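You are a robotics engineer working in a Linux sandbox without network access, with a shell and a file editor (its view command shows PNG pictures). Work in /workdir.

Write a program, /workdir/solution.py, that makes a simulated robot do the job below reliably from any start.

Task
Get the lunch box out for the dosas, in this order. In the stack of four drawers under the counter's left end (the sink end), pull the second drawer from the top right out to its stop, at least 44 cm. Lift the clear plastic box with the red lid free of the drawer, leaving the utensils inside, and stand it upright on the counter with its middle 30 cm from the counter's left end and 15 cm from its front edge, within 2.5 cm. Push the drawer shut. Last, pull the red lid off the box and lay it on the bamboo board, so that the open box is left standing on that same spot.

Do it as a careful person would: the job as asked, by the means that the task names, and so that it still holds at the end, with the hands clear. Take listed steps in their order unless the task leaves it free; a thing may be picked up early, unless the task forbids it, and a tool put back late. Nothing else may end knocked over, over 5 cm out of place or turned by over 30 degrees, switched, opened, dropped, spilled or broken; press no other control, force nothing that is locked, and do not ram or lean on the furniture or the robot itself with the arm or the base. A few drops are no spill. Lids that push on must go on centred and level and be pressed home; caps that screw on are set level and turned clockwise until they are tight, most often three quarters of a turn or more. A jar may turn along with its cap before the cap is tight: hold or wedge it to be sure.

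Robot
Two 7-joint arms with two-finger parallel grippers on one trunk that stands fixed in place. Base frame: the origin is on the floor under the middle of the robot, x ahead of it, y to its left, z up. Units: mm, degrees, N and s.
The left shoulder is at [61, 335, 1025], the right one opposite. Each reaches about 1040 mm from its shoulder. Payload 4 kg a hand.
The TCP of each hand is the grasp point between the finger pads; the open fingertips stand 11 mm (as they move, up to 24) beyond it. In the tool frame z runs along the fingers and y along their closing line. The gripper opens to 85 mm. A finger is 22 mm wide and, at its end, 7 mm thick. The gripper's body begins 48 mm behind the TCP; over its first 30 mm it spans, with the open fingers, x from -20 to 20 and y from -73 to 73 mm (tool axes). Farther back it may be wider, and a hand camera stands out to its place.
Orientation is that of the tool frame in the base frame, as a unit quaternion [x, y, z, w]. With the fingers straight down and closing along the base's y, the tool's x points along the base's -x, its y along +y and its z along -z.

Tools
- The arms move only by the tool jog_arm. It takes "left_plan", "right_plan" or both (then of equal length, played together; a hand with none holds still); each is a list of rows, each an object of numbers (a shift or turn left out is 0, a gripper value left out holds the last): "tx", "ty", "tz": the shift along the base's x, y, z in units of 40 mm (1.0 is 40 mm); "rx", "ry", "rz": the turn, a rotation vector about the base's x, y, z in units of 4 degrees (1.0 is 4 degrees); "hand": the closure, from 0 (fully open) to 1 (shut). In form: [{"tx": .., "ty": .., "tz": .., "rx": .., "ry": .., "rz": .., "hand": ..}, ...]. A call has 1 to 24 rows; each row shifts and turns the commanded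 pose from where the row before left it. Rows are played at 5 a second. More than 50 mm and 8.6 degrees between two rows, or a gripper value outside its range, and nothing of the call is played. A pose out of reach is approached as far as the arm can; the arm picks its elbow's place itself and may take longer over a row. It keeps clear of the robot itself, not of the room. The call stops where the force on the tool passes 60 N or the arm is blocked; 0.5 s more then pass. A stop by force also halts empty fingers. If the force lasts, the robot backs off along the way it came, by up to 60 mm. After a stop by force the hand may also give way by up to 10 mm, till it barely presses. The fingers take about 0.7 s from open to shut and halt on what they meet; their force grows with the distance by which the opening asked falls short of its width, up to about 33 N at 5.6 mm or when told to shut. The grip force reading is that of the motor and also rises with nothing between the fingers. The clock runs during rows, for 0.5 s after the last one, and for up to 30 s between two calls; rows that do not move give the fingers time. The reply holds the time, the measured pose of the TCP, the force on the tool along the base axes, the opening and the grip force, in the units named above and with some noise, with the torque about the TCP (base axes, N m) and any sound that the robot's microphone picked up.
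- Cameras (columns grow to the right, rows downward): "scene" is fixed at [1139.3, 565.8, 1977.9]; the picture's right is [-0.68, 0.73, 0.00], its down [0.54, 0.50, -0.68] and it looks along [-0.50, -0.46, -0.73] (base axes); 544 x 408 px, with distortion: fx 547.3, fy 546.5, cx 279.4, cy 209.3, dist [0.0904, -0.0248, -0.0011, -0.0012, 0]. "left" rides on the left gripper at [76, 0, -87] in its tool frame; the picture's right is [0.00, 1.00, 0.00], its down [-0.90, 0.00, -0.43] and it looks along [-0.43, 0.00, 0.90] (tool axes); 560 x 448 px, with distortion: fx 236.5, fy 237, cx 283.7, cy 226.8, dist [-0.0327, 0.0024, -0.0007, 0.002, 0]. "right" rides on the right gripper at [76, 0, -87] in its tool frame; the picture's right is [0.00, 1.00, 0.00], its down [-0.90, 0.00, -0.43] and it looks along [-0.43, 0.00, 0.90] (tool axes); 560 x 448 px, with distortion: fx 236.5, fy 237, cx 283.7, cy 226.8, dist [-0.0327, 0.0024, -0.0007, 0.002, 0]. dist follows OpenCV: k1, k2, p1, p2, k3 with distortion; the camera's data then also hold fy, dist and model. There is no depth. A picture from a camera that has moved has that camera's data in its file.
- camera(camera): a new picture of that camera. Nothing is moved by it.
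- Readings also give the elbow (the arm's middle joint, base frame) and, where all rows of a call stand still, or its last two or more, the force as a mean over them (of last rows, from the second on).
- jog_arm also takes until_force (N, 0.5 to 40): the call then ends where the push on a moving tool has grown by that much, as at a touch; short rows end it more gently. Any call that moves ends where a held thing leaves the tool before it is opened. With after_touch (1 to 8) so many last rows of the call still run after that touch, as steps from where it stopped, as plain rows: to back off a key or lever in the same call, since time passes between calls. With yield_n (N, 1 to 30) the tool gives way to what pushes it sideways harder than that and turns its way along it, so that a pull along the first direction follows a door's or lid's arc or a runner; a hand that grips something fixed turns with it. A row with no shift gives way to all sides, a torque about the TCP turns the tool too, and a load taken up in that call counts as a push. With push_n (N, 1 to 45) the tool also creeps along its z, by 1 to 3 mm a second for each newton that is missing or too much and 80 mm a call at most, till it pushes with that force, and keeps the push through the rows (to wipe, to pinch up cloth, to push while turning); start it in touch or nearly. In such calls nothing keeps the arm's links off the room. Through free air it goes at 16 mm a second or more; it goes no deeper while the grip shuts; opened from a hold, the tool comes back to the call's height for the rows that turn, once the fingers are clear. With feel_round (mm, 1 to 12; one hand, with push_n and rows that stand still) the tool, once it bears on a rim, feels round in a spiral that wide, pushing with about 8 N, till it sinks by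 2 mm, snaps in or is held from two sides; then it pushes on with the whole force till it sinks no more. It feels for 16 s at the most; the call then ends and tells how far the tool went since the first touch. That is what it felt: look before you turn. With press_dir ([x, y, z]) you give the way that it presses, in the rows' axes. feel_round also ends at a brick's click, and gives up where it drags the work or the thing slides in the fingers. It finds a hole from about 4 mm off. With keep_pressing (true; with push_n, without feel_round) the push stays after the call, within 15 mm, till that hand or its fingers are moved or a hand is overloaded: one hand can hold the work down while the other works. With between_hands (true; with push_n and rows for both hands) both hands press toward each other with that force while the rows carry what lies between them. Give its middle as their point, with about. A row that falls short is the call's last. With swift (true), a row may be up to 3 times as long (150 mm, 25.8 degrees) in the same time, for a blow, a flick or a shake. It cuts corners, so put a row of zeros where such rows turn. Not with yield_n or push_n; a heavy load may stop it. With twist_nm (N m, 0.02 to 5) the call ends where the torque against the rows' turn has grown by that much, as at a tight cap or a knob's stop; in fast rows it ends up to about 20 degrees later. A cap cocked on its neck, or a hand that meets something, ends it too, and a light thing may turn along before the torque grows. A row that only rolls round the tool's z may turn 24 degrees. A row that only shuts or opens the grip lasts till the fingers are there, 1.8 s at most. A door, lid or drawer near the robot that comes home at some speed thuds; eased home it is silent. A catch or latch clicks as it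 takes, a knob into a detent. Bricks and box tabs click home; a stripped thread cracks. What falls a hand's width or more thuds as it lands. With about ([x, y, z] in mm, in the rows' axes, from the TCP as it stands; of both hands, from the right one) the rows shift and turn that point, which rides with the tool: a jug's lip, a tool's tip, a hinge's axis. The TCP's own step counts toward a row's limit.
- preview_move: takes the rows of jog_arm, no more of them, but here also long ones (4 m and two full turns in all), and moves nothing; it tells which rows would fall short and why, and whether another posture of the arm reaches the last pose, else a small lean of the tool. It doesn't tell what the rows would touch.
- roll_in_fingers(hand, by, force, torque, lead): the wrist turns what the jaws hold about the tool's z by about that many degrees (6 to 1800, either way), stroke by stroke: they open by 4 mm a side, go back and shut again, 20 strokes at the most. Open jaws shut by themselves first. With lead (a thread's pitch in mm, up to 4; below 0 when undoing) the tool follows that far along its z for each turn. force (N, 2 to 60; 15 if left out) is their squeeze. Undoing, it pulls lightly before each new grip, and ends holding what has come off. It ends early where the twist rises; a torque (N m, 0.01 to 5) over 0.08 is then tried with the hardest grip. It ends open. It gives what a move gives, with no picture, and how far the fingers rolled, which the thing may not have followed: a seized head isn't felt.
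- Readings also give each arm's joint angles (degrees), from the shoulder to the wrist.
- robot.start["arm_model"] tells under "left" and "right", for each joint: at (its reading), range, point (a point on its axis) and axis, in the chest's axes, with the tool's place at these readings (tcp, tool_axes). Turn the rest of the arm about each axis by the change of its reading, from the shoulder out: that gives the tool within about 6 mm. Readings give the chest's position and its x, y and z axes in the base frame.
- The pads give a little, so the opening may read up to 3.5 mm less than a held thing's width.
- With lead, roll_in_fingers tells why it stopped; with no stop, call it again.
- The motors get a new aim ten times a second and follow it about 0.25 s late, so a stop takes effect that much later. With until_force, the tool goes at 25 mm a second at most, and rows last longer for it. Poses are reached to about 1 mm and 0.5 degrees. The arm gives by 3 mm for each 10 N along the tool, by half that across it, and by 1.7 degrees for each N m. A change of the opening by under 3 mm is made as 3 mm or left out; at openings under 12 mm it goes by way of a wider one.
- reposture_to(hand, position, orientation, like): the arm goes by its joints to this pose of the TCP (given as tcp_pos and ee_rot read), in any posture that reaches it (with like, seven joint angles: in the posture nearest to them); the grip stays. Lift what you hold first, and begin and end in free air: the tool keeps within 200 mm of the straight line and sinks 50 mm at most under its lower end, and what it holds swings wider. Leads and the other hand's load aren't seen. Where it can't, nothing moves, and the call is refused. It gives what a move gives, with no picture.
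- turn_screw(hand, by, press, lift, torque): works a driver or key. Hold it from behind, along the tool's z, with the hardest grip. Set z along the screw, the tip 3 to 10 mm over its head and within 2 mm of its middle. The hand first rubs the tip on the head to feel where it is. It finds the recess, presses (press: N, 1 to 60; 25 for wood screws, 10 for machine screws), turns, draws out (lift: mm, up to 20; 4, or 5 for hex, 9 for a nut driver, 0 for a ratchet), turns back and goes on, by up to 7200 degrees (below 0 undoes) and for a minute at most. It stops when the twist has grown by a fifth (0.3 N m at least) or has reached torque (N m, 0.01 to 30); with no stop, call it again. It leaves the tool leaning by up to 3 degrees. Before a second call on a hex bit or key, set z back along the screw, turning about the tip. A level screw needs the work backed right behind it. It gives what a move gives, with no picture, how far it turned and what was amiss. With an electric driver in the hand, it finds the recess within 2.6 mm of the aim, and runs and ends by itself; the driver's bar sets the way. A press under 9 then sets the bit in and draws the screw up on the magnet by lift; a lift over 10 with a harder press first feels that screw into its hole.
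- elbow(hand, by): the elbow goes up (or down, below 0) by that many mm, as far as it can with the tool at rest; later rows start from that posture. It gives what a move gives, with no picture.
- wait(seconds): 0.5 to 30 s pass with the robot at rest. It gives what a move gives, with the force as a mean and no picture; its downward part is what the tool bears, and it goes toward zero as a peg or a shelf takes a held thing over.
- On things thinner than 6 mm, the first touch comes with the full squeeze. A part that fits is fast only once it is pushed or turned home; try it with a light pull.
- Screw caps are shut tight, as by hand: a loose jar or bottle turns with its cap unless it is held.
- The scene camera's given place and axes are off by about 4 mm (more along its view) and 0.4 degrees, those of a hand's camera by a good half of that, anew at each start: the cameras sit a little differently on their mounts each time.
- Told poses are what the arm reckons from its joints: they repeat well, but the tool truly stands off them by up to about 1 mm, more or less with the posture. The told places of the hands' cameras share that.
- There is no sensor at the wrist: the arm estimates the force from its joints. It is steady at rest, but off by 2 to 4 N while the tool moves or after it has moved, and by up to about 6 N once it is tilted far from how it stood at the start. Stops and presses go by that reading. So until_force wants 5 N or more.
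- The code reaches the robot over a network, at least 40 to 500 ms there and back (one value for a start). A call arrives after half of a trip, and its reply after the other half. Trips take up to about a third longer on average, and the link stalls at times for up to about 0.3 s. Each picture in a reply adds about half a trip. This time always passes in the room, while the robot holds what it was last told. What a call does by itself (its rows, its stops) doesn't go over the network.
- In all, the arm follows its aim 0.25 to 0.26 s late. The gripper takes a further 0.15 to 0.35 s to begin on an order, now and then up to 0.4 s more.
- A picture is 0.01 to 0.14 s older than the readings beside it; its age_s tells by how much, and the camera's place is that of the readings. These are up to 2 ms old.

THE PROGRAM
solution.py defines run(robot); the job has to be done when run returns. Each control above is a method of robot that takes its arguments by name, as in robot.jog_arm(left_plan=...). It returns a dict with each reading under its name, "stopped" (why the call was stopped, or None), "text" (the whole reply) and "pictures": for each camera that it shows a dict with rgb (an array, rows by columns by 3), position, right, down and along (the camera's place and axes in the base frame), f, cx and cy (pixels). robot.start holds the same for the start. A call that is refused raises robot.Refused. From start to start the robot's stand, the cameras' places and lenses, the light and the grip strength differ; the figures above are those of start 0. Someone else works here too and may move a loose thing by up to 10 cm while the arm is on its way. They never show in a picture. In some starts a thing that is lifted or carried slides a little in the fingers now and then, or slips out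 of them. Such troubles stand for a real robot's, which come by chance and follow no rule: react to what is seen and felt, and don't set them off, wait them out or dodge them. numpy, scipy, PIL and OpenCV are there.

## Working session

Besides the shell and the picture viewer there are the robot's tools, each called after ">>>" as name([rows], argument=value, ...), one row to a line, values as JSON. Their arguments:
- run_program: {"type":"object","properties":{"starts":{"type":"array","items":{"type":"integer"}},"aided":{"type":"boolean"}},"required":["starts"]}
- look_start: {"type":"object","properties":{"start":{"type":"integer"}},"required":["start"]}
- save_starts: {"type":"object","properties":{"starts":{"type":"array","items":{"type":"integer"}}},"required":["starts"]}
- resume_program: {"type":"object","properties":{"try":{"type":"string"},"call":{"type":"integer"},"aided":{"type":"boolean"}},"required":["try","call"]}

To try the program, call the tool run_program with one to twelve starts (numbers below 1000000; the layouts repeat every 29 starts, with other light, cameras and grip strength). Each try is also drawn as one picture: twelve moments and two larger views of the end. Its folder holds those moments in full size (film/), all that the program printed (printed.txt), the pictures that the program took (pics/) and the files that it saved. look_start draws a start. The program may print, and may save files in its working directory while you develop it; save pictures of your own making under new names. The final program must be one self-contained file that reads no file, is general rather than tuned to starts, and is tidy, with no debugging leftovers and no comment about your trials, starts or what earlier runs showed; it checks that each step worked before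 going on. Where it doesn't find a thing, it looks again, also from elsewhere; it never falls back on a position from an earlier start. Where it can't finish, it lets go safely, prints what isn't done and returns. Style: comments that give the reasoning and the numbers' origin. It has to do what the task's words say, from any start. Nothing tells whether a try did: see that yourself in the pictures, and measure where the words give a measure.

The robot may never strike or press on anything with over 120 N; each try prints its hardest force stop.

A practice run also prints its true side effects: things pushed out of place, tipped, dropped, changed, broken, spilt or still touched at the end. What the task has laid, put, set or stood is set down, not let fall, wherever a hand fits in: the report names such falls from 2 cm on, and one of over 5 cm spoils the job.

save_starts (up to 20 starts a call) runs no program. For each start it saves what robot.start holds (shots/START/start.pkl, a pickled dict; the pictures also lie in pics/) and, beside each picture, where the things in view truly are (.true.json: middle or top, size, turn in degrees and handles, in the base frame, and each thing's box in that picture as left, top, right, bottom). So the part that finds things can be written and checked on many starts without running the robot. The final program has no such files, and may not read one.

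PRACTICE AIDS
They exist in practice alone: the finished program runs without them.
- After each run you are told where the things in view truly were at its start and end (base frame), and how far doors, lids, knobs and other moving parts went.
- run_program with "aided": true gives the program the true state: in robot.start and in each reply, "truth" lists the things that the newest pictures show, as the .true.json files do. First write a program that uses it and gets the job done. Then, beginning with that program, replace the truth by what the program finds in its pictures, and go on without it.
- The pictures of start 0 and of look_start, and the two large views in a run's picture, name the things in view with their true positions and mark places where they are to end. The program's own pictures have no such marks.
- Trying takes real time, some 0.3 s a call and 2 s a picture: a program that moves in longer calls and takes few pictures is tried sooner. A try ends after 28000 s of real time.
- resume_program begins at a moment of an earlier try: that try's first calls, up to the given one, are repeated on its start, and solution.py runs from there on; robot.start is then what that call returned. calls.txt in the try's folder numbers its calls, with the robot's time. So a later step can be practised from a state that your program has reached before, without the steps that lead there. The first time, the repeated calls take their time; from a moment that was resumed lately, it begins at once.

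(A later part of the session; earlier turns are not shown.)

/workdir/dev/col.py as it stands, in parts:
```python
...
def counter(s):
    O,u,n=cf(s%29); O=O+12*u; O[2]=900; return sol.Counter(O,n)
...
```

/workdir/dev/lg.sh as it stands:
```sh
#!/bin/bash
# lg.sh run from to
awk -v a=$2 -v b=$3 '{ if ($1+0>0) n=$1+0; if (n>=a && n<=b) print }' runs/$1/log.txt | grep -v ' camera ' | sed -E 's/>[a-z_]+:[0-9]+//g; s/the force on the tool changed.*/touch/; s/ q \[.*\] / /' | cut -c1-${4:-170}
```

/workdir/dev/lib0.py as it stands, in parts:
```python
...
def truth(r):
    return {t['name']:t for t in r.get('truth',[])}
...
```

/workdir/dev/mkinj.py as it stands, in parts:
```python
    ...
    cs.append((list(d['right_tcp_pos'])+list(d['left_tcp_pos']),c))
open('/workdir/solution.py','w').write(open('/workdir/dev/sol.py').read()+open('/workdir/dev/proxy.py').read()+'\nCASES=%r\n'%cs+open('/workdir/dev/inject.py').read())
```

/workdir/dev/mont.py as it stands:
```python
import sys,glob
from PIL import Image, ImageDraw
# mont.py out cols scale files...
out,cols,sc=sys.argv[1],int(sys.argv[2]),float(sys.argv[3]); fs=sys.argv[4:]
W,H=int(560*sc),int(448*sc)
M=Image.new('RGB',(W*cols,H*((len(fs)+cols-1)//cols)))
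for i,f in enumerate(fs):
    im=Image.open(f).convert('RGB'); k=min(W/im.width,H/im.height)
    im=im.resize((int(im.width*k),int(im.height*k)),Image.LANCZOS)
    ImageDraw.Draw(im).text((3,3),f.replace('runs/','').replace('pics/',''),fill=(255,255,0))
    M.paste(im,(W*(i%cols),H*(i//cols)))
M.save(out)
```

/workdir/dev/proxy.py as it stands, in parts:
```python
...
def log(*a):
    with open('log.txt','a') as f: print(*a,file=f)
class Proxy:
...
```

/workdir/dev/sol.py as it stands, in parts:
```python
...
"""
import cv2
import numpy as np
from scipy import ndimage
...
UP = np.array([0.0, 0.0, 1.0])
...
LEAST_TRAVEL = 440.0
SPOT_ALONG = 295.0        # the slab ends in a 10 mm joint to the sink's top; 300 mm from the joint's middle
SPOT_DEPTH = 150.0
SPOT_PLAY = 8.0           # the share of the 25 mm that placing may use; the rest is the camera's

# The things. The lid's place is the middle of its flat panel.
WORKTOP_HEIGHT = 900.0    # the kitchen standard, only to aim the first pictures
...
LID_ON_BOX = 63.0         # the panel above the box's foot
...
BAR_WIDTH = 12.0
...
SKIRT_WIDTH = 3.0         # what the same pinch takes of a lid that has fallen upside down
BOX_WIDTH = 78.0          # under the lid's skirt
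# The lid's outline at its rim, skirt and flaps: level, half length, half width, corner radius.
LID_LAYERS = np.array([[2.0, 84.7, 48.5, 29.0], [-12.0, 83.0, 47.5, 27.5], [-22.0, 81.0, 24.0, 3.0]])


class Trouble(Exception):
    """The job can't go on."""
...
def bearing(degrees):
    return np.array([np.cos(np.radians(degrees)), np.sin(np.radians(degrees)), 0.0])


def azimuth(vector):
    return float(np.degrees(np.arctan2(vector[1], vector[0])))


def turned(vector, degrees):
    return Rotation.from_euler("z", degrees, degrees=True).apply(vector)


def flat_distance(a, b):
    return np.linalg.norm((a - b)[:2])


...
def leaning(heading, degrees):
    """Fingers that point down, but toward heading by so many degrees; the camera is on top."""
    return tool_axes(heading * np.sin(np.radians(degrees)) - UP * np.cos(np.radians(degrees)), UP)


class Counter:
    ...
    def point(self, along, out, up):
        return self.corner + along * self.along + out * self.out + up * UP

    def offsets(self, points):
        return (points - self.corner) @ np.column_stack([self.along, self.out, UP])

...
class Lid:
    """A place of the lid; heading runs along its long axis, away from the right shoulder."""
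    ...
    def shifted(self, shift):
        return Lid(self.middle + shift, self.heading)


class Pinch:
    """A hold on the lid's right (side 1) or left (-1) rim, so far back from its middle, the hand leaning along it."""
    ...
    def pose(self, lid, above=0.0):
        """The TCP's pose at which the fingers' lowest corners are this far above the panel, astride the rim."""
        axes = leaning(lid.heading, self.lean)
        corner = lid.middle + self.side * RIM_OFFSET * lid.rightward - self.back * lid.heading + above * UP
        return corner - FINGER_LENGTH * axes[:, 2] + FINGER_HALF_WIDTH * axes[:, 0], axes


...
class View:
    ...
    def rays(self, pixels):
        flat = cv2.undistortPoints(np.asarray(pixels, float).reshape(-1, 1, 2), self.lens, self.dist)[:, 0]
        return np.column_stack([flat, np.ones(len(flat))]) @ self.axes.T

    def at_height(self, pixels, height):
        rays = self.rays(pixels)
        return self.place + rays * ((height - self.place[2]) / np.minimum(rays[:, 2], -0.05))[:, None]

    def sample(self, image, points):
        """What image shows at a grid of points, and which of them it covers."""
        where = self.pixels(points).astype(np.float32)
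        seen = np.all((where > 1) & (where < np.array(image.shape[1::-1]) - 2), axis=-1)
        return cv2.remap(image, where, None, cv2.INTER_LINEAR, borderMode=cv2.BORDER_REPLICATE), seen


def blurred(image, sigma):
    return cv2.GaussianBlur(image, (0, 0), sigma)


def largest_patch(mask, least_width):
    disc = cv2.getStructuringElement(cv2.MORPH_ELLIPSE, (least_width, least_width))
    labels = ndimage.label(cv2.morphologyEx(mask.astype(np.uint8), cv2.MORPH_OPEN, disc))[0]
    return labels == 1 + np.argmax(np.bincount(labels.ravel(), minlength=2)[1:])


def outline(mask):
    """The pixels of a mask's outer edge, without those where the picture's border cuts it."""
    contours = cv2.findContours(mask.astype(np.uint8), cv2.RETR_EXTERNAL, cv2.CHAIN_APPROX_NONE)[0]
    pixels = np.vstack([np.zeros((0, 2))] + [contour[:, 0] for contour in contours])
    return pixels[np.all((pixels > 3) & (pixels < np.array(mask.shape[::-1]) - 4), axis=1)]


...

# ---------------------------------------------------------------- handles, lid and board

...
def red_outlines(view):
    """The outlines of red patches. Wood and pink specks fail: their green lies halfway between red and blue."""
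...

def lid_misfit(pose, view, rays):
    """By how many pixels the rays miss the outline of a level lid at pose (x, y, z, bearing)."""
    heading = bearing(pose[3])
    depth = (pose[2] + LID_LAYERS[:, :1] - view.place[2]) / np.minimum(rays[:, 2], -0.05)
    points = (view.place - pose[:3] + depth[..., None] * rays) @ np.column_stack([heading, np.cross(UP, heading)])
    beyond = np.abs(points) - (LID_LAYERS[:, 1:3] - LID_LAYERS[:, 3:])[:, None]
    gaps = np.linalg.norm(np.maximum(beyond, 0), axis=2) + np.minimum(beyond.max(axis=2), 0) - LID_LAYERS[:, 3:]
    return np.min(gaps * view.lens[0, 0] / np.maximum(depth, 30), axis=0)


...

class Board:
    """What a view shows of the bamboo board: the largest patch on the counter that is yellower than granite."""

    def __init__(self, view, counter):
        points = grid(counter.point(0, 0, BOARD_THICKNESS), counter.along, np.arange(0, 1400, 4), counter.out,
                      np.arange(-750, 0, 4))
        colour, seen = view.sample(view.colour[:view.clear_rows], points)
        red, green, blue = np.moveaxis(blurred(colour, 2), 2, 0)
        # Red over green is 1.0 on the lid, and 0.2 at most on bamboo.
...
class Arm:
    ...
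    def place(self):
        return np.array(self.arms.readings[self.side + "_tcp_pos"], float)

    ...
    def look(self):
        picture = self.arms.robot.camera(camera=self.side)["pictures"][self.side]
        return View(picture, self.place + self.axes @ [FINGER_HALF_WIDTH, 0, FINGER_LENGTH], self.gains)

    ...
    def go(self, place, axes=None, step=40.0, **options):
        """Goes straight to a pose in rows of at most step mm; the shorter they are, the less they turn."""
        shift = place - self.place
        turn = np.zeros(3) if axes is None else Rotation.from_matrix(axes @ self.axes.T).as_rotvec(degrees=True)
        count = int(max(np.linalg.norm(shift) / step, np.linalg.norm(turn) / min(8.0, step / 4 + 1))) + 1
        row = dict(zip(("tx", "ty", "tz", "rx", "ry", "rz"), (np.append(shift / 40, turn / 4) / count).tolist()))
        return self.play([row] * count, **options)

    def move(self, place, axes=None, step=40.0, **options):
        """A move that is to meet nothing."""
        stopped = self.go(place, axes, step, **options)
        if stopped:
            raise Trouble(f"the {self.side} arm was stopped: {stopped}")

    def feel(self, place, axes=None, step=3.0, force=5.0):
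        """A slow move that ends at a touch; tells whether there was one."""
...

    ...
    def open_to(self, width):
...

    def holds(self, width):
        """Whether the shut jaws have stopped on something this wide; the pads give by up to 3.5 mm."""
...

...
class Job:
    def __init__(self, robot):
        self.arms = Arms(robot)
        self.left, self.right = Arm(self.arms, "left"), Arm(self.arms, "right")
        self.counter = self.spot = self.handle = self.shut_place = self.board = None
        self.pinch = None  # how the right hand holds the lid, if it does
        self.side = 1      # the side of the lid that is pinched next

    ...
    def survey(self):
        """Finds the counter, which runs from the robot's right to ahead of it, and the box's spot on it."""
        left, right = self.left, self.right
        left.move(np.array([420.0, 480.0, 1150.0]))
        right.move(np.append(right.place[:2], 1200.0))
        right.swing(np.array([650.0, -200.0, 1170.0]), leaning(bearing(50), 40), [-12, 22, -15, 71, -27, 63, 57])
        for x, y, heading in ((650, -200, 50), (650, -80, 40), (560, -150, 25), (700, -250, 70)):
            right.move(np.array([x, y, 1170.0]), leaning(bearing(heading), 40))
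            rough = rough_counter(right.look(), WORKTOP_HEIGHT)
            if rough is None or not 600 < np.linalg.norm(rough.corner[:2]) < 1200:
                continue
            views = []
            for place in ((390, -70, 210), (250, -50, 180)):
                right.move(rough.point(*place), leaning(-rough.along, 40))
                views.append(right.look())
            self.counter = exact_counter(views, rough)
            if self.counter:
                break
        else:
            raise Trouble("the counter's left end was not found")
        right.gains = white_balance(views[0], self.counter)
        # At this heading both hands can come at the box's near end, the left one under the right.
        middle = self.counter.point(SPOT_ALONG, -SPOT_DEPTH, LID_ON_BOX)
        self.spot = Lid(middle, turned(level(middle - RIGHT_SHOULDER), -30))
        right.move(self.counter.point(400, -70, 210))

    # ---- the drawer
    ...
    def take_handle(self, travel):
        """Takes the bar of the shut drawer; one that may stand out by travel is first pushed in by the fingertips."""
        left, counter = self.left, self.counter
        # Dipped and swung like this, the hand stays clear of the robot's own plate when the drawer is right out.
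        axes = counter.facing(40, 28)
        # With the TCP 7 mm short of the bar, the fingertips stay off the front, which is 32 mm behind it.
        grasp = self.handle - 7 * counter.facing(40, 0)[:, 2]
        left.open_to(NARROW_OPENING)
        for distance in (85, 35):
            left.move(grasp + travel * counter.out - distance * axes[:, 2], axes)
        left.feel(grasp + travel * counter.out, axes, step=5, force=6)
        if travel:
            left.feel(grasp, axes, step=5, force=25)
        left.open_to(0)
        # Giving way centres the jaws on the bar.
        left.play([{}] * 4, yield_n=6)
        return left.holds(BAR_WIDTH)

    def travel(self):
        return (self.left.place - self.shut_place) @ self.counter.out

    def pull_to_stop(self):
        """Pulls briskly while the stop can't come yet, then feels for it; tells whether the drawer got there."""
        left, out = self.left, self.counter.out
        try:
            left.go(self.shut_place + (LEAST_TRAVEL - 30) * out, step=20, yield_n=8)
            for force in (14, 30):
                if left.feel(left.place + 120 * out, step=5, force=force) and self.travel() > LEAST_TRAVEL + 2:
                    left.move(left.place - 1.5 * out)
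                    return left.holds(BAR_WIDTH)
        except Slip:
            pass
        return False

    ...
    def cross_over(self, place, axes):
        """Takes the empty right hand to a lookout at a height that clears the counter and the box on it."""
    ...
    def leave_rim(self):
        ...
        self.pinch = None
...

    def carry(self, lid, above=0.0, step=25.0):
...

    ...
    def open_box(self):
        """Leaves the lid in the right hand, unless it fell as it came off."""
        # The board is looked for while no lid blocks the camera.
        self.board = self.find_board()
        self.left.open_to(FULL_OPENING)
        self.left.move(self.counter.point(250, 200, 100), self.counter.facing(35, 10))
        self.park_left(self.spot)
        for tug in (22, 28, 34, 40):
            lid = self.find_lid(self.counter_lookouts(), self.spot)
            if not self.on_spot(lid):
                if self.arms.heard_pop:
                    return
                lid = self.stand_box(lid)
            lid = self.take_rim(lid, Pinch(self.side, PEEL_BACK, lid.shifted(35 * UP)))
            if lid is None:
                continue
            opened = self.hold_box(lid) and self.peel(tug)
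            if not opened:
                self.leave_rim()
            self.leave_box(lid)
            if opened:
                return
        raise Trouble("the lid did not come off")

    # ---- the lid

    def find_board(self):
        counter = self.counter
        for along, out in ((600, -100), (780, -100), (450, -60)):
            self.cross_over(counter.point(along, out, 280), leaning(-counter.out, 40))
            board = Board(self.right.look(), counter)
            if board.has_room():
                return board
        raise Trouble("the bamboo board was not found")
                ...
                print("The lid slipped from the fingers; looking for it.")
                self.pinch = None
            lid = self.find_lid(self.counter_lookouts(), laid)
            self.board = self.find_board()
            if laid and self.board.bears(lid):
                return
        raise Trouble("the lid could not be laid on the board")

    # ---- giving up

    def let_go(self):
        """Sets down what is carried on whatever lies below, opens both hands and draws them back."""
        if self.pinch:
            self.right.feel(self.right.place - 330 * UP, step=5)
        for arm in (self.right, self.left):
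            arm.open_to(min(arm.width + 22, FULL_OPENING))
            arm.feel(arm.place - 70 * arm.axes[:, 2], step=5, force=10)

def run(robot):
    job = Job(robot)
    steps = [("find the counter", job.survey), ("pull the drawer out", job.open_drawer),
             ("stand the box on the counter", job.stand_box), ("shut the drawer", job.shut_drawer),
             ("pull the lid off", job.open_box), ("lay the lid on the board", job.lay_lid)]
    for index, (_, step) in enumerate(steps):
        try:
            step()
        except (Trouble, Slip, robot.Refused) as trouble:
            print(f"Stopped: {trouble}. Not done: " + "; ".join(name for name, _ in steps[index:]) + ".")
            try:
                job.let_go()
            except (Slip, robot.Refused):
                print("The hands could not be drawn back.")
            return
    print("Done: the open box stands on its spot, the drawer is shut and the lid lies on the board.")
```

```bash
cd /workdir; cp dev/sol.py dev/sol_v5.py
python3 - <<'E'
p='dev/sol.py'; s=open(p).read()
def rep(a,b):
    global s
    assert s.count(a)==1,a
    s=s.replace(a,b)
def between(a,b,new):
    global s
    i=s.index(a); j=s.index(b,i); s=s[:i]+new+s[j:]
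rep('''[-22.0, 81.0, 24.0, 3.0]])
''','''[-22.0, 81.0, 24.0, 3.0]])
# The same for the open box's rim, waist and foot. Its place is the one that its lid would have.
BOX_LAYERS = np.array([[-3.0, 81.0, 45.0, 25.0], [-33.0, 74.0, 38.0, 20.0], [-63.0, 70.0, 34.0, 16.0]])
''')
rep('handles, lid and board','handles, lid, box and board')
between('def lid_misfit','class Board:','''def misfit(pose, layers, view, rays):
    """By how many pixels the rays miss the outline of a level thing at pose (x, y, z, bearing)."""
    heading = bearing(pose[3])
    depth = (pose[2] + layers[:, :1] - view.place[2]) / np.minimum(rays[:, 2], -0.05)
    points = (view.place - pose[:3] + depth[..., None] * rays) @ np.column_stack([heading, np.cross(UP, heading)])
    beyond = np.abs(points) - (layers[:, 1:3] - layers[:, 3:])[:, None]
    gaps = np.linalg.norm(np.maximum(beyond, 0), axis=2) + np.minimum(beyond.max(axis=2), 0) - layers[:, 3:]
    return np.min(gaps * view.lens[0, 0] / np.maximum(depth, 30), axis=0)


def best_place(layers, view, outlines, height, height_play, pixel_play, expected=None):
    """The place at which a thing fits one of the outlines best, if it fits at all."""
    fits = []
    for pixels in outlines:
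        if len(pixels) < 30:
            continue
        middle, size, angle = cv2.minAreaRect(view.at_height(pixels, height)[:, :2].astype(np.float32))
        if min(size) < 55:
            continue
        starts = [[*middle, height, angle], [*middle, height, angle + 90]]
        if expected:
            starts.append([*expected.middle[:2], height, azimuth(expected.heading)])
        play = np.array([100, 100, height_play, 45])
        fits += [least_squares(misfit, start, bounds=(start - play, start + play), loss="soft_l1",
                               args=(layers, view, view.rays(pixels))) for start in np.array(starts)]
    best = min(fits, key=lambda fit: fit.cost / len(fit.fun), default=None)
    if best is None or np.percentile(np.abs(best.fun), 70) > pixel_play:
        return None
    return Lid(best.x[:3], bearing(best.x[3]))


def lid_in(view, height, expected=None):
    """The lid at about this height; its size in the picture gives the distance."""
    return best_place(LID_LAYERS, view, red_outlines(view), height, height_play=45, pixel_play=2.5, expected=expected)


def open_box_in(view, empty, counter):
    """The clear box. It hardly shows, but the speckles behind it have half the contrast that they have in empty."""
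    rows, columns = view.shade.shape
    points = view.at_height(np.dstack(np.meshgrid(range(columns), range(rows))), counter.corner[2])
    shade, seen = empty.sample(empty.shade, points.reshape(rows, columns, 3))
    before, now = (blurred(image, 1.0) - blurred(image, 2.5) for image in (shade, view.shade))
    contrast, loss = blurred(before * before, 3), blurred(before * (before - now), 3)
    # The small constant share keeps out the plain things, which show nothing but grain.
    veiled = largest_patch(seen & (loss > 0.25 * contrast + 0.05 * np.percentile(contrast, 75)), 15)
    return best_place(BOX_LAYERS, view, [outline(veiled)], counter.corner[2] + LID_ON_BOX, height_play=1, pixel_play=5)


''')
rep('''self.shut_place = self.board = None
''','''self.shut_place = self.board = None
        self.empty_spot = None  # a view of the spot before the box stands on it
''')
rep('''        self.pinch = None  # how the right hand holds the lid, if it does
        self.side = 1      # the side''','''        self.pinch = None       # how the right hand holds the lid, if it does
        self.side = 1           # the side''')
rep('''        right.move(self.counter.point(400, -70, 210))
''','''        self.empty_spot = self.look_at_spot()

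    def look_at_spot(self):
        self.cross_over(self.counter.point(470, -110, 210), leaning(-self.counter.along, 35))
        return self.right.look()
''')
rep('''            if opened:
                return
        raise Trouble("the lid did not come off")
''','''            if opened:
                self.lift_lid_clear(lid)
                return
        raise Trouble("the lid did not come off")

    def lift_lid_clear(self, lid):
        """The pull may leave the lid aslant in the fingers, and its far flap would then drag the box along."""
        try:
            # More lean raises that end most, and it spares the arm's reach.
            self.right.move(self.right.place + 35 * UP, leaning(lid.heading, self.pinch.lean + 10), step=8)
        except Slip:
            self.pinch = None
''')
rep('''    # ---- giving up
''','''    # ---- the open box

    def slide_open_box(self, box, goal):
        """Pinches the top 15 mm of a long wall and slides the box; it isn't lifted, so it can't fall."""
        right, pinch = self.right, Pinch(self.side, 0, box.shifted(35 * UP), goal.shifted(35 * UP))
        right.move(*pinch.pose(box, 35))
        if right.feel(*pinch.pose(box, -18)):
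            # A finger has landed on the rim.
            self.side = -self.side
        else:
            right.open_to(0)
            try:
                right.feel(*pinch.pose(goal, -18), force=10)
            except Slip:
                pass
        self.leave_rim()

    def check_open_box(self):
        for _ in range(4):
            box = open_box_in(self.look_at_spot(), self.empty_spot, self.counter)
            if box and flat_distance(box.middle, self.spot.middle) < OPEN_BOX_PLAY:
                return
            if box:
                print("The open box is off its spot; sliding it back.")
                self.slide_open_box(box, self.spot)
        raise Trouble("the open box was not seen on its spot")

    # ---- giving up
''')
rep('''("lay the lid on the board", job.lay_lid)]''','''("lay the lid on the board", job.lay_lid),
             ("see that the open box stands on its spot", job.check_open_box)]''')
rep('''the rest is the camera's
''','''the rest is the camera's
OPEN_BOX_PLAY = 11.0      # and 3 mm more for the pull at the lid
''')
open(p,'w').write(s); compile(s,p,'exec')
E
cat > dev/boxdata.py <<'E'

def _check(self):
    rng=np.random.default_rng(int(abs(self.spot.middle[0])*1000)); c=self.counter; out=[]
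    def T():
        t=DEV.truth['food box']; return Lid(np.array([*t['centre'][:2],self.spot.middle[2]]),bearing(t['yaw']))
    goals=[Lid(c.point(SPOT_ALONG+a,-SPOT_DEPTH+o,LID_ON_BOX),turned(self.spot.heading,rng.uniform(-25,25))) for a,o in ((rng.uniform(20,90),rng.uniform(-10,55)),(rng.uniform(-60,0),rng.uniform(-35,45)))]+[self.spot,None]
    for g in goals:
        v=self.look_at_spot(); b=open_box_in(v,self.empty_spot,c); t=T()
        out.append(dict(view=vars(v),empty=vars(self.empty_spot),counter=vars(c),truth=vars(t),spot=vars(self.spot)))
        log('BOX truth-spot',(c.offsets(t.middle)-c.offsets(self.spot.middle))[:2].round(0),'seen-truth',b and ((c.offsets(b.middle)-c.offsets(t.middle))[:2].round(1),round(azimuth(b.heading)-azimuth(t.heading))),'next',g and (c.offsets(g.middle)-c.offsets(self.spot.middle))[:2].round(0))
        _pk.dump(out,open('box.pkl','wb'))
        if g: self.slide_open_box(t,g)
Job.check_open_box=_check
E
cat dev/sol.py dev/proxy.py dev/boxdata.py > solution.py
```

```text
(no output)
```

>>> run_program(starts=[515,444,33], aided=true)

```text
start 515: the program ran to its end; ended at 258 s after 125 calls; force stops 0; side effects: none; picture: runs/044_start515/film.png
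truly, at the start (base frame, mm): second left drawer unit drawer middle [908.0, -177.0, 636.0], slid to 0.0 (shut 0.0, open 475.0); counter front strip top [286.0, -594.0, 900.0], turned -138.0 degrees
truly, at the end (base frame, mm): second left drawer unit drawer middle [908.0, -177.0, 636.0], slid to 0.0 (shut 0.0, open 475.0); food box middle [821.0, -114.0, 930.0], turned 168.0 degrees; counter front strip top [286.0, -594.0, 900.0], turned -138.0 degrees; water jug middle [920.0, -339.0, 972.0], turned 62.0 degrees; kitchen scale tare button middle [1005.0, -172.0, 919.0], slid to -0.0 (shut 0.0, open 2.0); top left drawer unit drawer middle [908.0, -177.0, 780.0], slid to 0.0 (shut 0.0, open 475.0); lid middle [707.0, -607.0, 936.0], turned 157.0 degrees; bamboo board middle [706.0, -614.0, 909.0], turned -138.0 degrees
truly, parts that move: second left drawer unit drawer slides from 0 (shut) to 475 (open) mm: 0 at the start, 0 to 475 on the way, 0 at the end; kitchen scale tare button slides from 0 (shut) to 2 (open) mm: -0 at the start, -0 to -0 on the way, -0 at the end; top left drawer unit drawer slides from 0 (shut) to 475 (open) mm: 0 at the start, 0 to 0 on the way, 0 at the end; third left drawer unit drawer slides from 0 (shut) to 475 (open) mm: 0 at the start, 0 to 0 on the way, 0 at the end; left pan cupboard door turns from 0 (shut) to 108 (open) degrees: 0 at the start, 0 to 0 on the way, 0 at the end
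Done: the open box stands on its spot, the drawer is shut and the lid lies on the board.
spot [ 817. -131.]

start 444: the program ran to its end; ended at 234 s after 126 calls; force stops 0; side effects: none; picture: runs/044_start444/film.png
truly, at the start (base frame, mm): second left drawer unit drawer middle [848.0, -259.0, 636.0], slid to 0.0 (shut 0.0, open 475.0); counter front strip top [206.0, -643.0, 900.0], turned -140.0 degrees
truly, at the end (base frame, mm): second left drawer unit drawer middle [848.0, -259.0, 636.0], slid to -0.0 (shut 0.0, open 475.0); food box middle [765.0, -214.0, 930.0], turned 160.0 degrees; counter front strip top [206.0, -643.0, 900.0], turned -140.0 degrees; water jug middle [852.0, -421.0, 972.0], turned 60.0 degrees; kitchen scale tare button middle [945.0, -258.0, 919.0], slid to -0.0 (shut 0.0, open 2.0); top left drawer unit drawer middle [848.0, -259.0, 780.0], slid to 0.0 (shut 0.0, open 475.0); lid middle [617.0, -687.0, 936.0], turned 148.0 degrees; bamboo board middle [624.0, -685.0, 909.0], turned -140.0 degrees
truly, parts that move: second left drawer unit drawer slides from 0 (shut) to 475 (open) mm: 0 at the start, 0 to 475 on the way, -0 at the end; kitchen scale tare button slides from 0 (shut) to 2 (open) mm: -0 at the start, -0 to -0 on the way, -0 at the end; top left drawer unit drawer slides from 0 (shut) to 475 (open) mm: 0 at the start, 0 to 0 on the way, 0 at the end; third left drawer unit drawer slides from 0 (shut) to 475 (open) mm: 0 at the start, 0 to 0 on the way, 0 at the end; left pan cupboard door turns from 0 (shut) to 108 (open) degrees: 0 at the start, 0 to 0 on the way, 0 at the end; dial turns from 0 (shut) to 355 (open) degrees: 0 at the start, 0 to 0 on the way, 0 at the end
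Done: the open box stands on its spot, the drawer is shut and the lid lies on the board.
spot [ 762. -210.]

start 33: the program ran to its end; ended at 278 s after 129 calls; force stops 0; side effects: none; picture: runs/044_start33/film.png
truly, at the start (base frame, mm): second left drawer unit drawer middle [838.0, -13.0, 636.0], slid to 0.0 (shut 0.0, open 475.0); counter front strip top [293.0, -526.0, 900.0], turned -128.0 degrees
truly, at the end (base frame, mm): second left drawer unit drawer middle [838.0, -13.0, 636.0], slid to 0.0 (shut 0.0, open 475.0); food box middle [740.0, 11.0, 930.0], turned 178.0 degrees; counter front strip top [293.0, -526.0, 900.0], turned -128.0 degrees; water jug middle [876.0, -170.0, 972.0], turned 72.0 degrees; kitchen scale tare button middle [932.0, 9.0, 919.0], slid to -0.0 (shut 0.0, open 2.0); top left drawer unit drawer middle [838.0, -13.0, 780.0], slid to 0.0 (shut 0.0, open 475.0); lid middle [706.0, -474.0, 936.0], turned 168.0 degrees; bamboo board middle [710.0, -476.0, 909.0], turned -128.0 degrees
truly, parts that move: second left drawer unit drawer slides from 0 (shut) to 475 (open) mm: 0 at the start, 0 to 463.4 on the way, 0 at the end; kitchen scale tare button slides from 0 (shut) to 2 (open) mm: -0 at the start, -0 to -0 on the way, -0 at the end; top left drawer unit drawer slides from 0 (shut) to 475 (open) mm: 0 at the start, 0 to 0 on the way, 0 at the end; third left drawer unit drawer slides from 0 (shut) to 475 (open) mm: 0 at the start, 0 to 0 on the way, 0 at the end; left pan cupboard door turns from 0 (shut) to 108 (open) degrees: 0 at the start, 0 to 0 on the way, 0 at the end; dial turns from 0 (shut) to 355 (open) degrees: 0 at the start, 0 to 0 on the way, 0 at the end
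Done: the open box stands on its spot, the drawer is shut and the lid lies on the board.
spot [741.  12.]
```

```bash
cd /workdir; cp dev/sol_v5.py solution.py; for s in 515 444 33; do echo == $s; grep BOX runs/044_start$s/log.txt; done; n=$(grep -n BOX runs/044_start515/log.txt | head -1 | cut -d: -f1); grep lift_lid runs/044_start*/log.txt | cut -c1-190; tail -n +$n runs/044_start515/log.txt | head -14 | sed -E 's/>[a-z_]+:[0-9]+//g' | cut -c1-150
```

```text
== 515
BOX truth-spot [-3. -3.] seen-truth (array([-2.4,  0.7]), 1) next [48. 55.]
BOX truth-spot [ 52. -23.] seen-truth (array([-1.6,  4.6]), 1) next [-42.  28.]
BOX truth-spot [-43.  30.] seen-truth (array([-0.4,  3. ]), 1) next [0. 0.]
BOX truth-spot [-14.  10.] seen-truth (array([-2.1,  2.6]), 2) next None
== 444
BOX truth-spot [-1. -3.] seen-truth (array([-0.6,  0. ]), 0) next [32. 31.]
BOX truth-spot [34. 26.] seen-truth (array([ 2.4, -1.2]), 0) next [-41. -14.]
BOX truth-spot [-37. -17.] seen-truth (array([-1.2,  2.6]), 4) next [0. 0.]
BOX truth-spot [ 0. -5.] seen-truth (array([-1.6,  2.5]), -1) next None
== 33
BOX truth-spot [-2. -4.] seen-truth (array([ 2.8, -1.4]), 0) next [74.  5.]
BOX truth-spot [76.  2.] seen-truth (array([ 0.9, -2. ]), 0) next [-34.  15.]
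BOX truth-spot [-30.  13.] seen-truth (array([ 3.7, -0.2]), -2) next [0. 0.]
BOX truth-spot [2. 1.] seen-truth (array([ 2.7, -2.9]), -1) next None
runs/044_start33/log.txt:83 t169 lift_lid_clear:848>open_box:840 R [693.9, -28.1, 1059.7] F [2.5, 2.0, 0.6] w 12.0 q [35, 37, 4, 60, 18, 58, -41] 
runs/044_start444/log.txt:83 t148 lift_lid_clear:848>open_box:840 R [705.3, -234.4, 1059.8] F [0.9, 0.1, -1.0] w 12.0 q [16, 30, -3, 73, 25, 54, -48] 
runs/044_start515/log.txt:84 t164 lift_lid_clear:848>open_box:840 R [762.1, -158.5, 1060.8] F [0.8, 1.7, 0.8] w 12.0 q [16, 41, -11, 54, 30, 62, -46] 
BOX truth-spot [-3. -3.] seen-truth (array([-2.4,  0.7]), 1) next [48. 55.]
100 t195 slide_open_box:906 R [809.4, -172.6, 1019.0] F [2.2, 0.0, 0.7] w 33.5 q [19, 53, 7, 33, 7, 72, -31] 
101 t199 slide_open_box:907 R [810.1, -172.5, 979.5] F [1.8, -0.7, 2.8] w 33.5 q [19, 54, 7, 39, 7, 66, -32] {'until_force': 5.0}
      ! ["stopped in row 16 (right hand): the force on the tool changed by as much as was asked; the commanded pose now lies on the row's line, as far
102 t200 open_to:499 R [810.2, -172.4, 979.5] F [1.9, -0.7, 2.5] w 33.5 q [19, 54, 7, 39, 7, 67, -32] 
103 t201 leave_rim:716 R [809.1, -172.6, 1028.6] F [1.7, -0.7, 1.7] w 33.5 q [19, 54, 7, 29, 7, 76, -31] 
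104 t203 cross_over:670 R [808.5, -172.4, 1087.0] F [1.5, 0.3, 1.1] w 33.5 q [17, 61, 13, 2, 1, 95, -28] 
      ! ['right hand out of reach, approached as far as the arm can: row 2 (row 2: joint 4 at its end (1 is at the shoulder); short by 19.0 mm and 0.0
105 t207 cross_over:671 R [660.7, -219.2, 1103.6] F [2.2, 0.0, 1.1] w 33.5 q [-12, 24, -17, 78, -19, 54, 48] 
106 camera right look_at_spot:550 [('food box', [794.0, -183.0, 930.0], 165.0, 0, None), ('lid', [707.0, -607.0, 936.0], 157.0, 0, None), ('bamboo boa
BOX truth-spot [ 52. -23.] seen-truth (array([-1.6,  4.6]), 1) next [-42.  28.]
107 t210 slide_open_box:906 R [801.0, -141.7, 1019.2] F [1.5, 1.4, 3.0] w 33.5 q [33, 48, 27, 51, -2, 55, -33] 
108 t215 slide_open_box:907 R [801.1, -139.6, 964.9] F [1.7, 0.9, 3.4] w 33.5 q [34, 50, 27, 56, -2, 48, -35] {'until_force': 5.0}
109 t216 open_to:499 R [801.5, -140.0, 968.7] F [2.5, 0.9, 4.2] w 7.6 q [33, 50, 27, 56, -2, 49, -34] 
```

```bash
cd /workdir; bash dev/lg.sh 044_start515 116 122 150; grep -h "open_to.*slide_open_box" runs/044_*/log.txt | grep -v leave_rim | grep -o ' w [0-9.]*' | tr '\n' ' '; printf 'def run(robot):\n    robot.camera(camera="right")\n' > solution.py
```

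```text
BOX truth-spot [-43.  30.] seen-truth (array([-0.4,  3. ]), 1) next [0. 0.]
117 t238 slide_open_box:906 R [824.7, -36.3, 1018.9] F [2.1, -0.4, 2.9] w 34.4 
118 t243 slide_open_box:907 R [824.1, -36.0, 965.5] F [2.7, -0.8, 2.7] w 34.4 {'until_force': 5.0}
119 t245 open_to:499 R [824.7, -37.3, 968.9] F [1.6, -1.7, 4.0] w 7.6 
120 t249 slide_open_box:913 R [824.4, -74.9, 971.0] F [2.9, 0.0, 2.8] w 7.6 {'until_force': 10}
      ! ["stopped in row 17 (right hand): touch
121 t250 open_to:499 R [824.7, -74.6, 969.6] F [2.4, 0.3, 2.3] w 34.4 
122 t252 leave_rim:716 R [824.6, -74.8, 1019.5] F [1.1, 0.0, 1.3] w 34.4 
 w 8.0  w 7.6  w 7.6  w 7.6  w 8.0  w 8.0  w 7.6  w 7.6 
```

>>> resume_program(try="044_start515", call=100)

```text
start 515: the program ran to its end; ended at 195 s after 1 calls; force stops 0; side effects: none; picture: runs/045_start515/film.png
truly, at the start (base frame, mm): second left drawer unit drawer middle [908.0, -177.0, 636.0], slid to 0.0 (shut 0.0, open 475.0); counter front strip top [286.0, -594.0, 900.0], turned -138.0 degrees
truly, at the end (base frame, mm): second left drawer unit drawer middle [908.0, -177.0, 636.0], slid to 0.0 (shut 0.0, open 475.0); food box middle [821.0, -131.0, 930.0], turned 165.0 degrees; counter front strip top [286.0, -594.0, 900.0], turned -138.0 degrees; water jug middle [920.0, -339.0, 972.0], turned 62.0 degrees; kitchen scale tare button middle [1005.0, -172.0, 919.0], slid to -0.0 (shut 0.0, open 2.0); top left drawer unit drawer middle [908.0, -177.0, 780.0], slid to 0.0 (shut 0.0, open 475.0); kitchen scale middle [1103.0, -198.0, 909.0], turned -138.0 degrees; flour tin middle [1041.0, -479.0, 950.0], turned -138.0 degrees
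truly, parts that move: second left drawer unit drawer slides from 0 (shut) to 475 (open) mm: 0 at the start, 0 to 475 on the way, 0 at the end; kitchen scale tare button slides from 0 (shut) to 2 (open) mm: -0 at the start, -0 to -0 on the way, -0 at the end; top left drawer unit drawer slides from 0 (shut) to 475 (open) mm: 0 at the start, 0 to 0 on the way, 0 at the end; third left drawer unit drawer slides from 0 (shut) to 475 (open) mm: 0 at the start, 0 to 0 on the way, 0 at the end; left pan cupboard door turns from 0 (shut) to 108 (open) degrees: 0 at the start, 0 to 0 on the way, 0 at the end; dial turns from 0 (shut) to 355 (open) degrees: 0 at the start, 0 to 0 on the way, 0 at the end
```

```bash
cd /workdir; cp dev/sol_v5.py solution.py; python3 dev/mont.py /tmp/m.png 2 0.8 $(ls runs/044_start515/pics/*_right.png | tail -4 | head -1) $(ls runs/045_start515/pics/*_right.png | tail -1)
```

```text
(no output)
```

View /tmp/m.png

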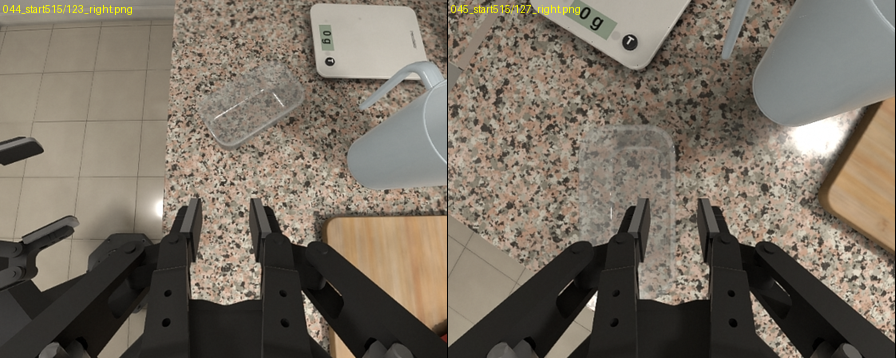

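```bash
cd /workdir; cat > dev/r515.py <<'E'

def run(robot):
    DEV=Proxy(robot); job=Job(DEV); L,R=job.left,job.right
    log(R.place, robot.start['right_ft_force'])
    DEV.camera(camera='right')
    R.move(R.place+50*UP); DEV.camera(camera='right')
    R.move(R.place+80*UP); DEV.camera(camera='scene')
E
cat dev/sol.py dev/proxy.py dev/r515.py > solution.py
```

```text
(no output)
```

>>> resume_program(try="044_start515", call=101, aided=true)

```text
start 515: the program ran to its end; ended at 204 s after 5 calls; force stops 0; side effects: none; picture: runs/046_start515/film.png
truly, at the start (base frame, mm): second left drawer unit drawer middle [908.0, -177.0, 636.0], slid to 0.0 (shut 0.0, open 475.0); counter front strip top [286.0, -594.0, 900.0], turned -138.0 degrees
truly, at the end (base frame, mm): second left drawer unit drawer middle [908.0, -177.0, 636.0], slid to 0.0 (shut 0.0, open 475.0); food box middle [794.0, -183.0, 930.0], turned 165.0 degrees; counter front strip top [286.0, -594.0, 900.0], turned -138.0 degrees; water jug middle [920.0, -339.0, 972.0], turned 62.0 degrees; kitchen scale tare button middle [1005.0, -172.0, 919.0], slid to -0.0 (shut 0.0, open 2.0); top left drawer unit drawer middle [908.0, -177.0, 780.0], slid to 0.0 (shut 0.0, open 475.0); kitchen scale middle [1103.0, -198.0, 909.0], turned -138.0 degrees; flour tin lid middle [1041.0, -479.0, 1006.0], turned -138.0 degrees; flour tin middle [1041.0, -479.0, 950.0], turned -138.0 degrees; blender speed dial middle [1216.0, -322.0, 985.0], turned to 0.0 degrees (shut 0.0, open 120.0)
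truly, parts that move: second left drawer unit drawer slides from 0 (shut) to 475 (open) mm: 0 at the start, 0 to 0 on the way, 0 at the end; kitchen scale tare button slides from 0 (shut) to 2 (open) mm: -0 at the start, -0 to -0 on the way, -0 at the end; top left drawer unit drawer slides from 0 (shut) to 475 (open) mm: 0 at the start, 0 to 0 on the way, 0 at the end; blender speed dial turns from 0 (shut) to 120 (open) degrees: 0 at the start, 0 to 0 on the way, 0 at the end
```

```bash
cd /workdir; cp dev/sol_v5.py solution.py; cut -c1-130 runs/046_start515/log.txt
```

```text
[ 810.  -172.5  979.4] [1.8, -0.7, 2.8]
1 camera right  [('food box', [794.0, -183.0, 930.0], 165.0, 0, None), ('lid', [707.0, -607.0, 936.0], 157.0, 0, None)]
2 t201  R [809.2, -172.8, 1028.8] F [0.7, 1.5, 1.2] w 33.5 q [19, 54, 7, 29, 7, 76, -31] 
3 camera right  [('food box', [794.0, -183.0, 930.0], 165.0, 0, None)]
4 t203  R [807.8, -173.0, 1090.0] F [2.0, 0.6, 1.3] w 33.5 q [17, 61, 11, 2, 3, 95, -28] 
      ! ['right hand out of reach, approached as far as the arm can: row 3 (row 3: joint 4 at its end (1 is at the shoulder); shor
5 camera scene  [('food box', [794.0, -183.0, 930.0], 165.0, 0, None)]
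```

```bash
cd /workdir
python3 - <<'E'
p='dev/sol.py'; s=open(p).read()
def rep(a,b):
    global s
    assert s.count(a)==1,a
    s=s.replace(a,b)
def between(a,b,new):
    global s
    i=s.index(a); j=s.index(b,i); s=s[:i]+new+s[j:]
rep('''BOX_WIDTH = 78.0          # under the lid's skirt
''','''BOX_WIDTH = 78.0          # under the lid's skirt
WALL_WIDTH = 8.0          # the open box's wall with its lip
''')
rep('''    def look_at_spot(self):
        self.cross_over(self.counter.point(470, -110, 210), leaning(-self.counter.along, 35))
''','''    def look_at_spot(self, shift=0.0):
        """A view with the spot and 100 mm of bare granite around the box above the fingertips."""
        self.cross_over(self.counter.point(470 + shift, -110, 210), leaning(-self.counter.along, 35))
''')
between('    def slide_open_box','    # ---- giving up','''    def find_open_box(self):
        for shift in (0, 45, -30):
            if box := open_box_in(self.look_at_spot(shift), self.empty_spot, self.counter):
                return box
        raise Trouble("the open box was not found standing upright")

    def slide_open_box(self, box):
        """Pinches the top 15 mm of a long wall and slides the box to its spot; it isn't lifted, so it can't fall."""
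        right, pinch = self.right, Pinch(self.side, 0, box.shifted(35 * UP), self.spot.shifted(35 * UP))
        right.move(*pinch.pose(box, 35))
        # A touch on the way down means that a finger has met the lip.
        if not right.feel(*pinch.pose(box, -18)):
            right.open_to(0)
        if right.holds(WALL_WIDTH):
            with suppress(Slip):
                right.feel(*pinch.pose(self.spot, -18), force=12)
        else:
            self.side = -self.side
        self.leave_rim()
        # So far out, the arm has to draw in before it can rise any more.
        right.move(right.place - 80 * self.spot.heading + 30 * UP)

    def check_open_box(self):
        for _ in range(6):
            box = self.find_open_box()
            if flat_distance(box.middle, self.spot.middle) < OPEN_BOX_PLAY:
                return
            print("The open box is off its spot; sliding it back.")
            self.slide_open_box(box)
        raise Trouble("the open box could not be brought back to its spot")

''')
rep('import cv2\n','from contextlib import suppress\n\nimport cv2\n')
rep('''        try:
            left.go(self.shut_place + (LEAST_TRAVEL - 30)''','''        with suppress(Slip):
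            left.go(self.shut_place + (LEAST_TRAVEL - 30)''')
rep('''                    return left.holds(BAR_WIDTH)
        except Slip:
            pass
''','''                    return left.holds(BAR_WIDTH)
''')
open(p,'w').write(s); compile(s,p,'exec'); print([i+1 for i,l in enumerate(s.splitlines()) if len(l)>120])
E
cat > dev/boxdata.py <<'E'

_real=Job.check_open_box
def _check(self):
    rng=np.random.default_rng(int(abs(self.spot.middle[0])*1000)); c=self.counter; out=[]; spot=self.spot
    def T():
        t=DEV.truth['food box']; return Lid(np.array([*t['centre'][:2],spot.middle[2]]),bearing(t['yaw']))
    def d(a,b): return (c.offsets(a.middle)-c.offsets(b.middle))[:2].round(0).astype(int).tolist()
    def looks():
        r=[]
        for sh in (0,45,-30):
            v=self.look_at_spot(sh); b=open_box_in(v,self.empty_spot,c); t=T(); r.append(b and d(b,t))
            out.append(dict(view=vars(v),empty=vars(self.empty_spot),counter=vars(c),truth=vars(t),spot=vars(spot),shift=sh))
        log('BOX truth-spot',d(t,spot),'seen-truth',r); _pk.dump(out,open('box.pkl','wb'))
    looks()
    a,o=[(rng.uniform(40,95),rng.uniform(-10,55)),(rng.uniform(-90,-30),rng.uniform(-45,45))][rng.integers(2)]
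    self.spot=Lid(c.point(SPOT_ALONG+a,-SPOT_DEPTH+o,LID_ON_BOX),turned(spot.heading,rng.uniform(-30,30)))
    self.slide_open_box(T()); self.spot=spot
    looks()
    self.side=[1,-1][rng.integers(2)]; log('BOX side',self.side)
    _real(self); log('BOX end truth-spot',d(T(),spot))
Job.check_open_box=_check
E
cat dev/sol.py dev/proxy.py dev/boxdata.py > solution.py
```

```text
[]
```

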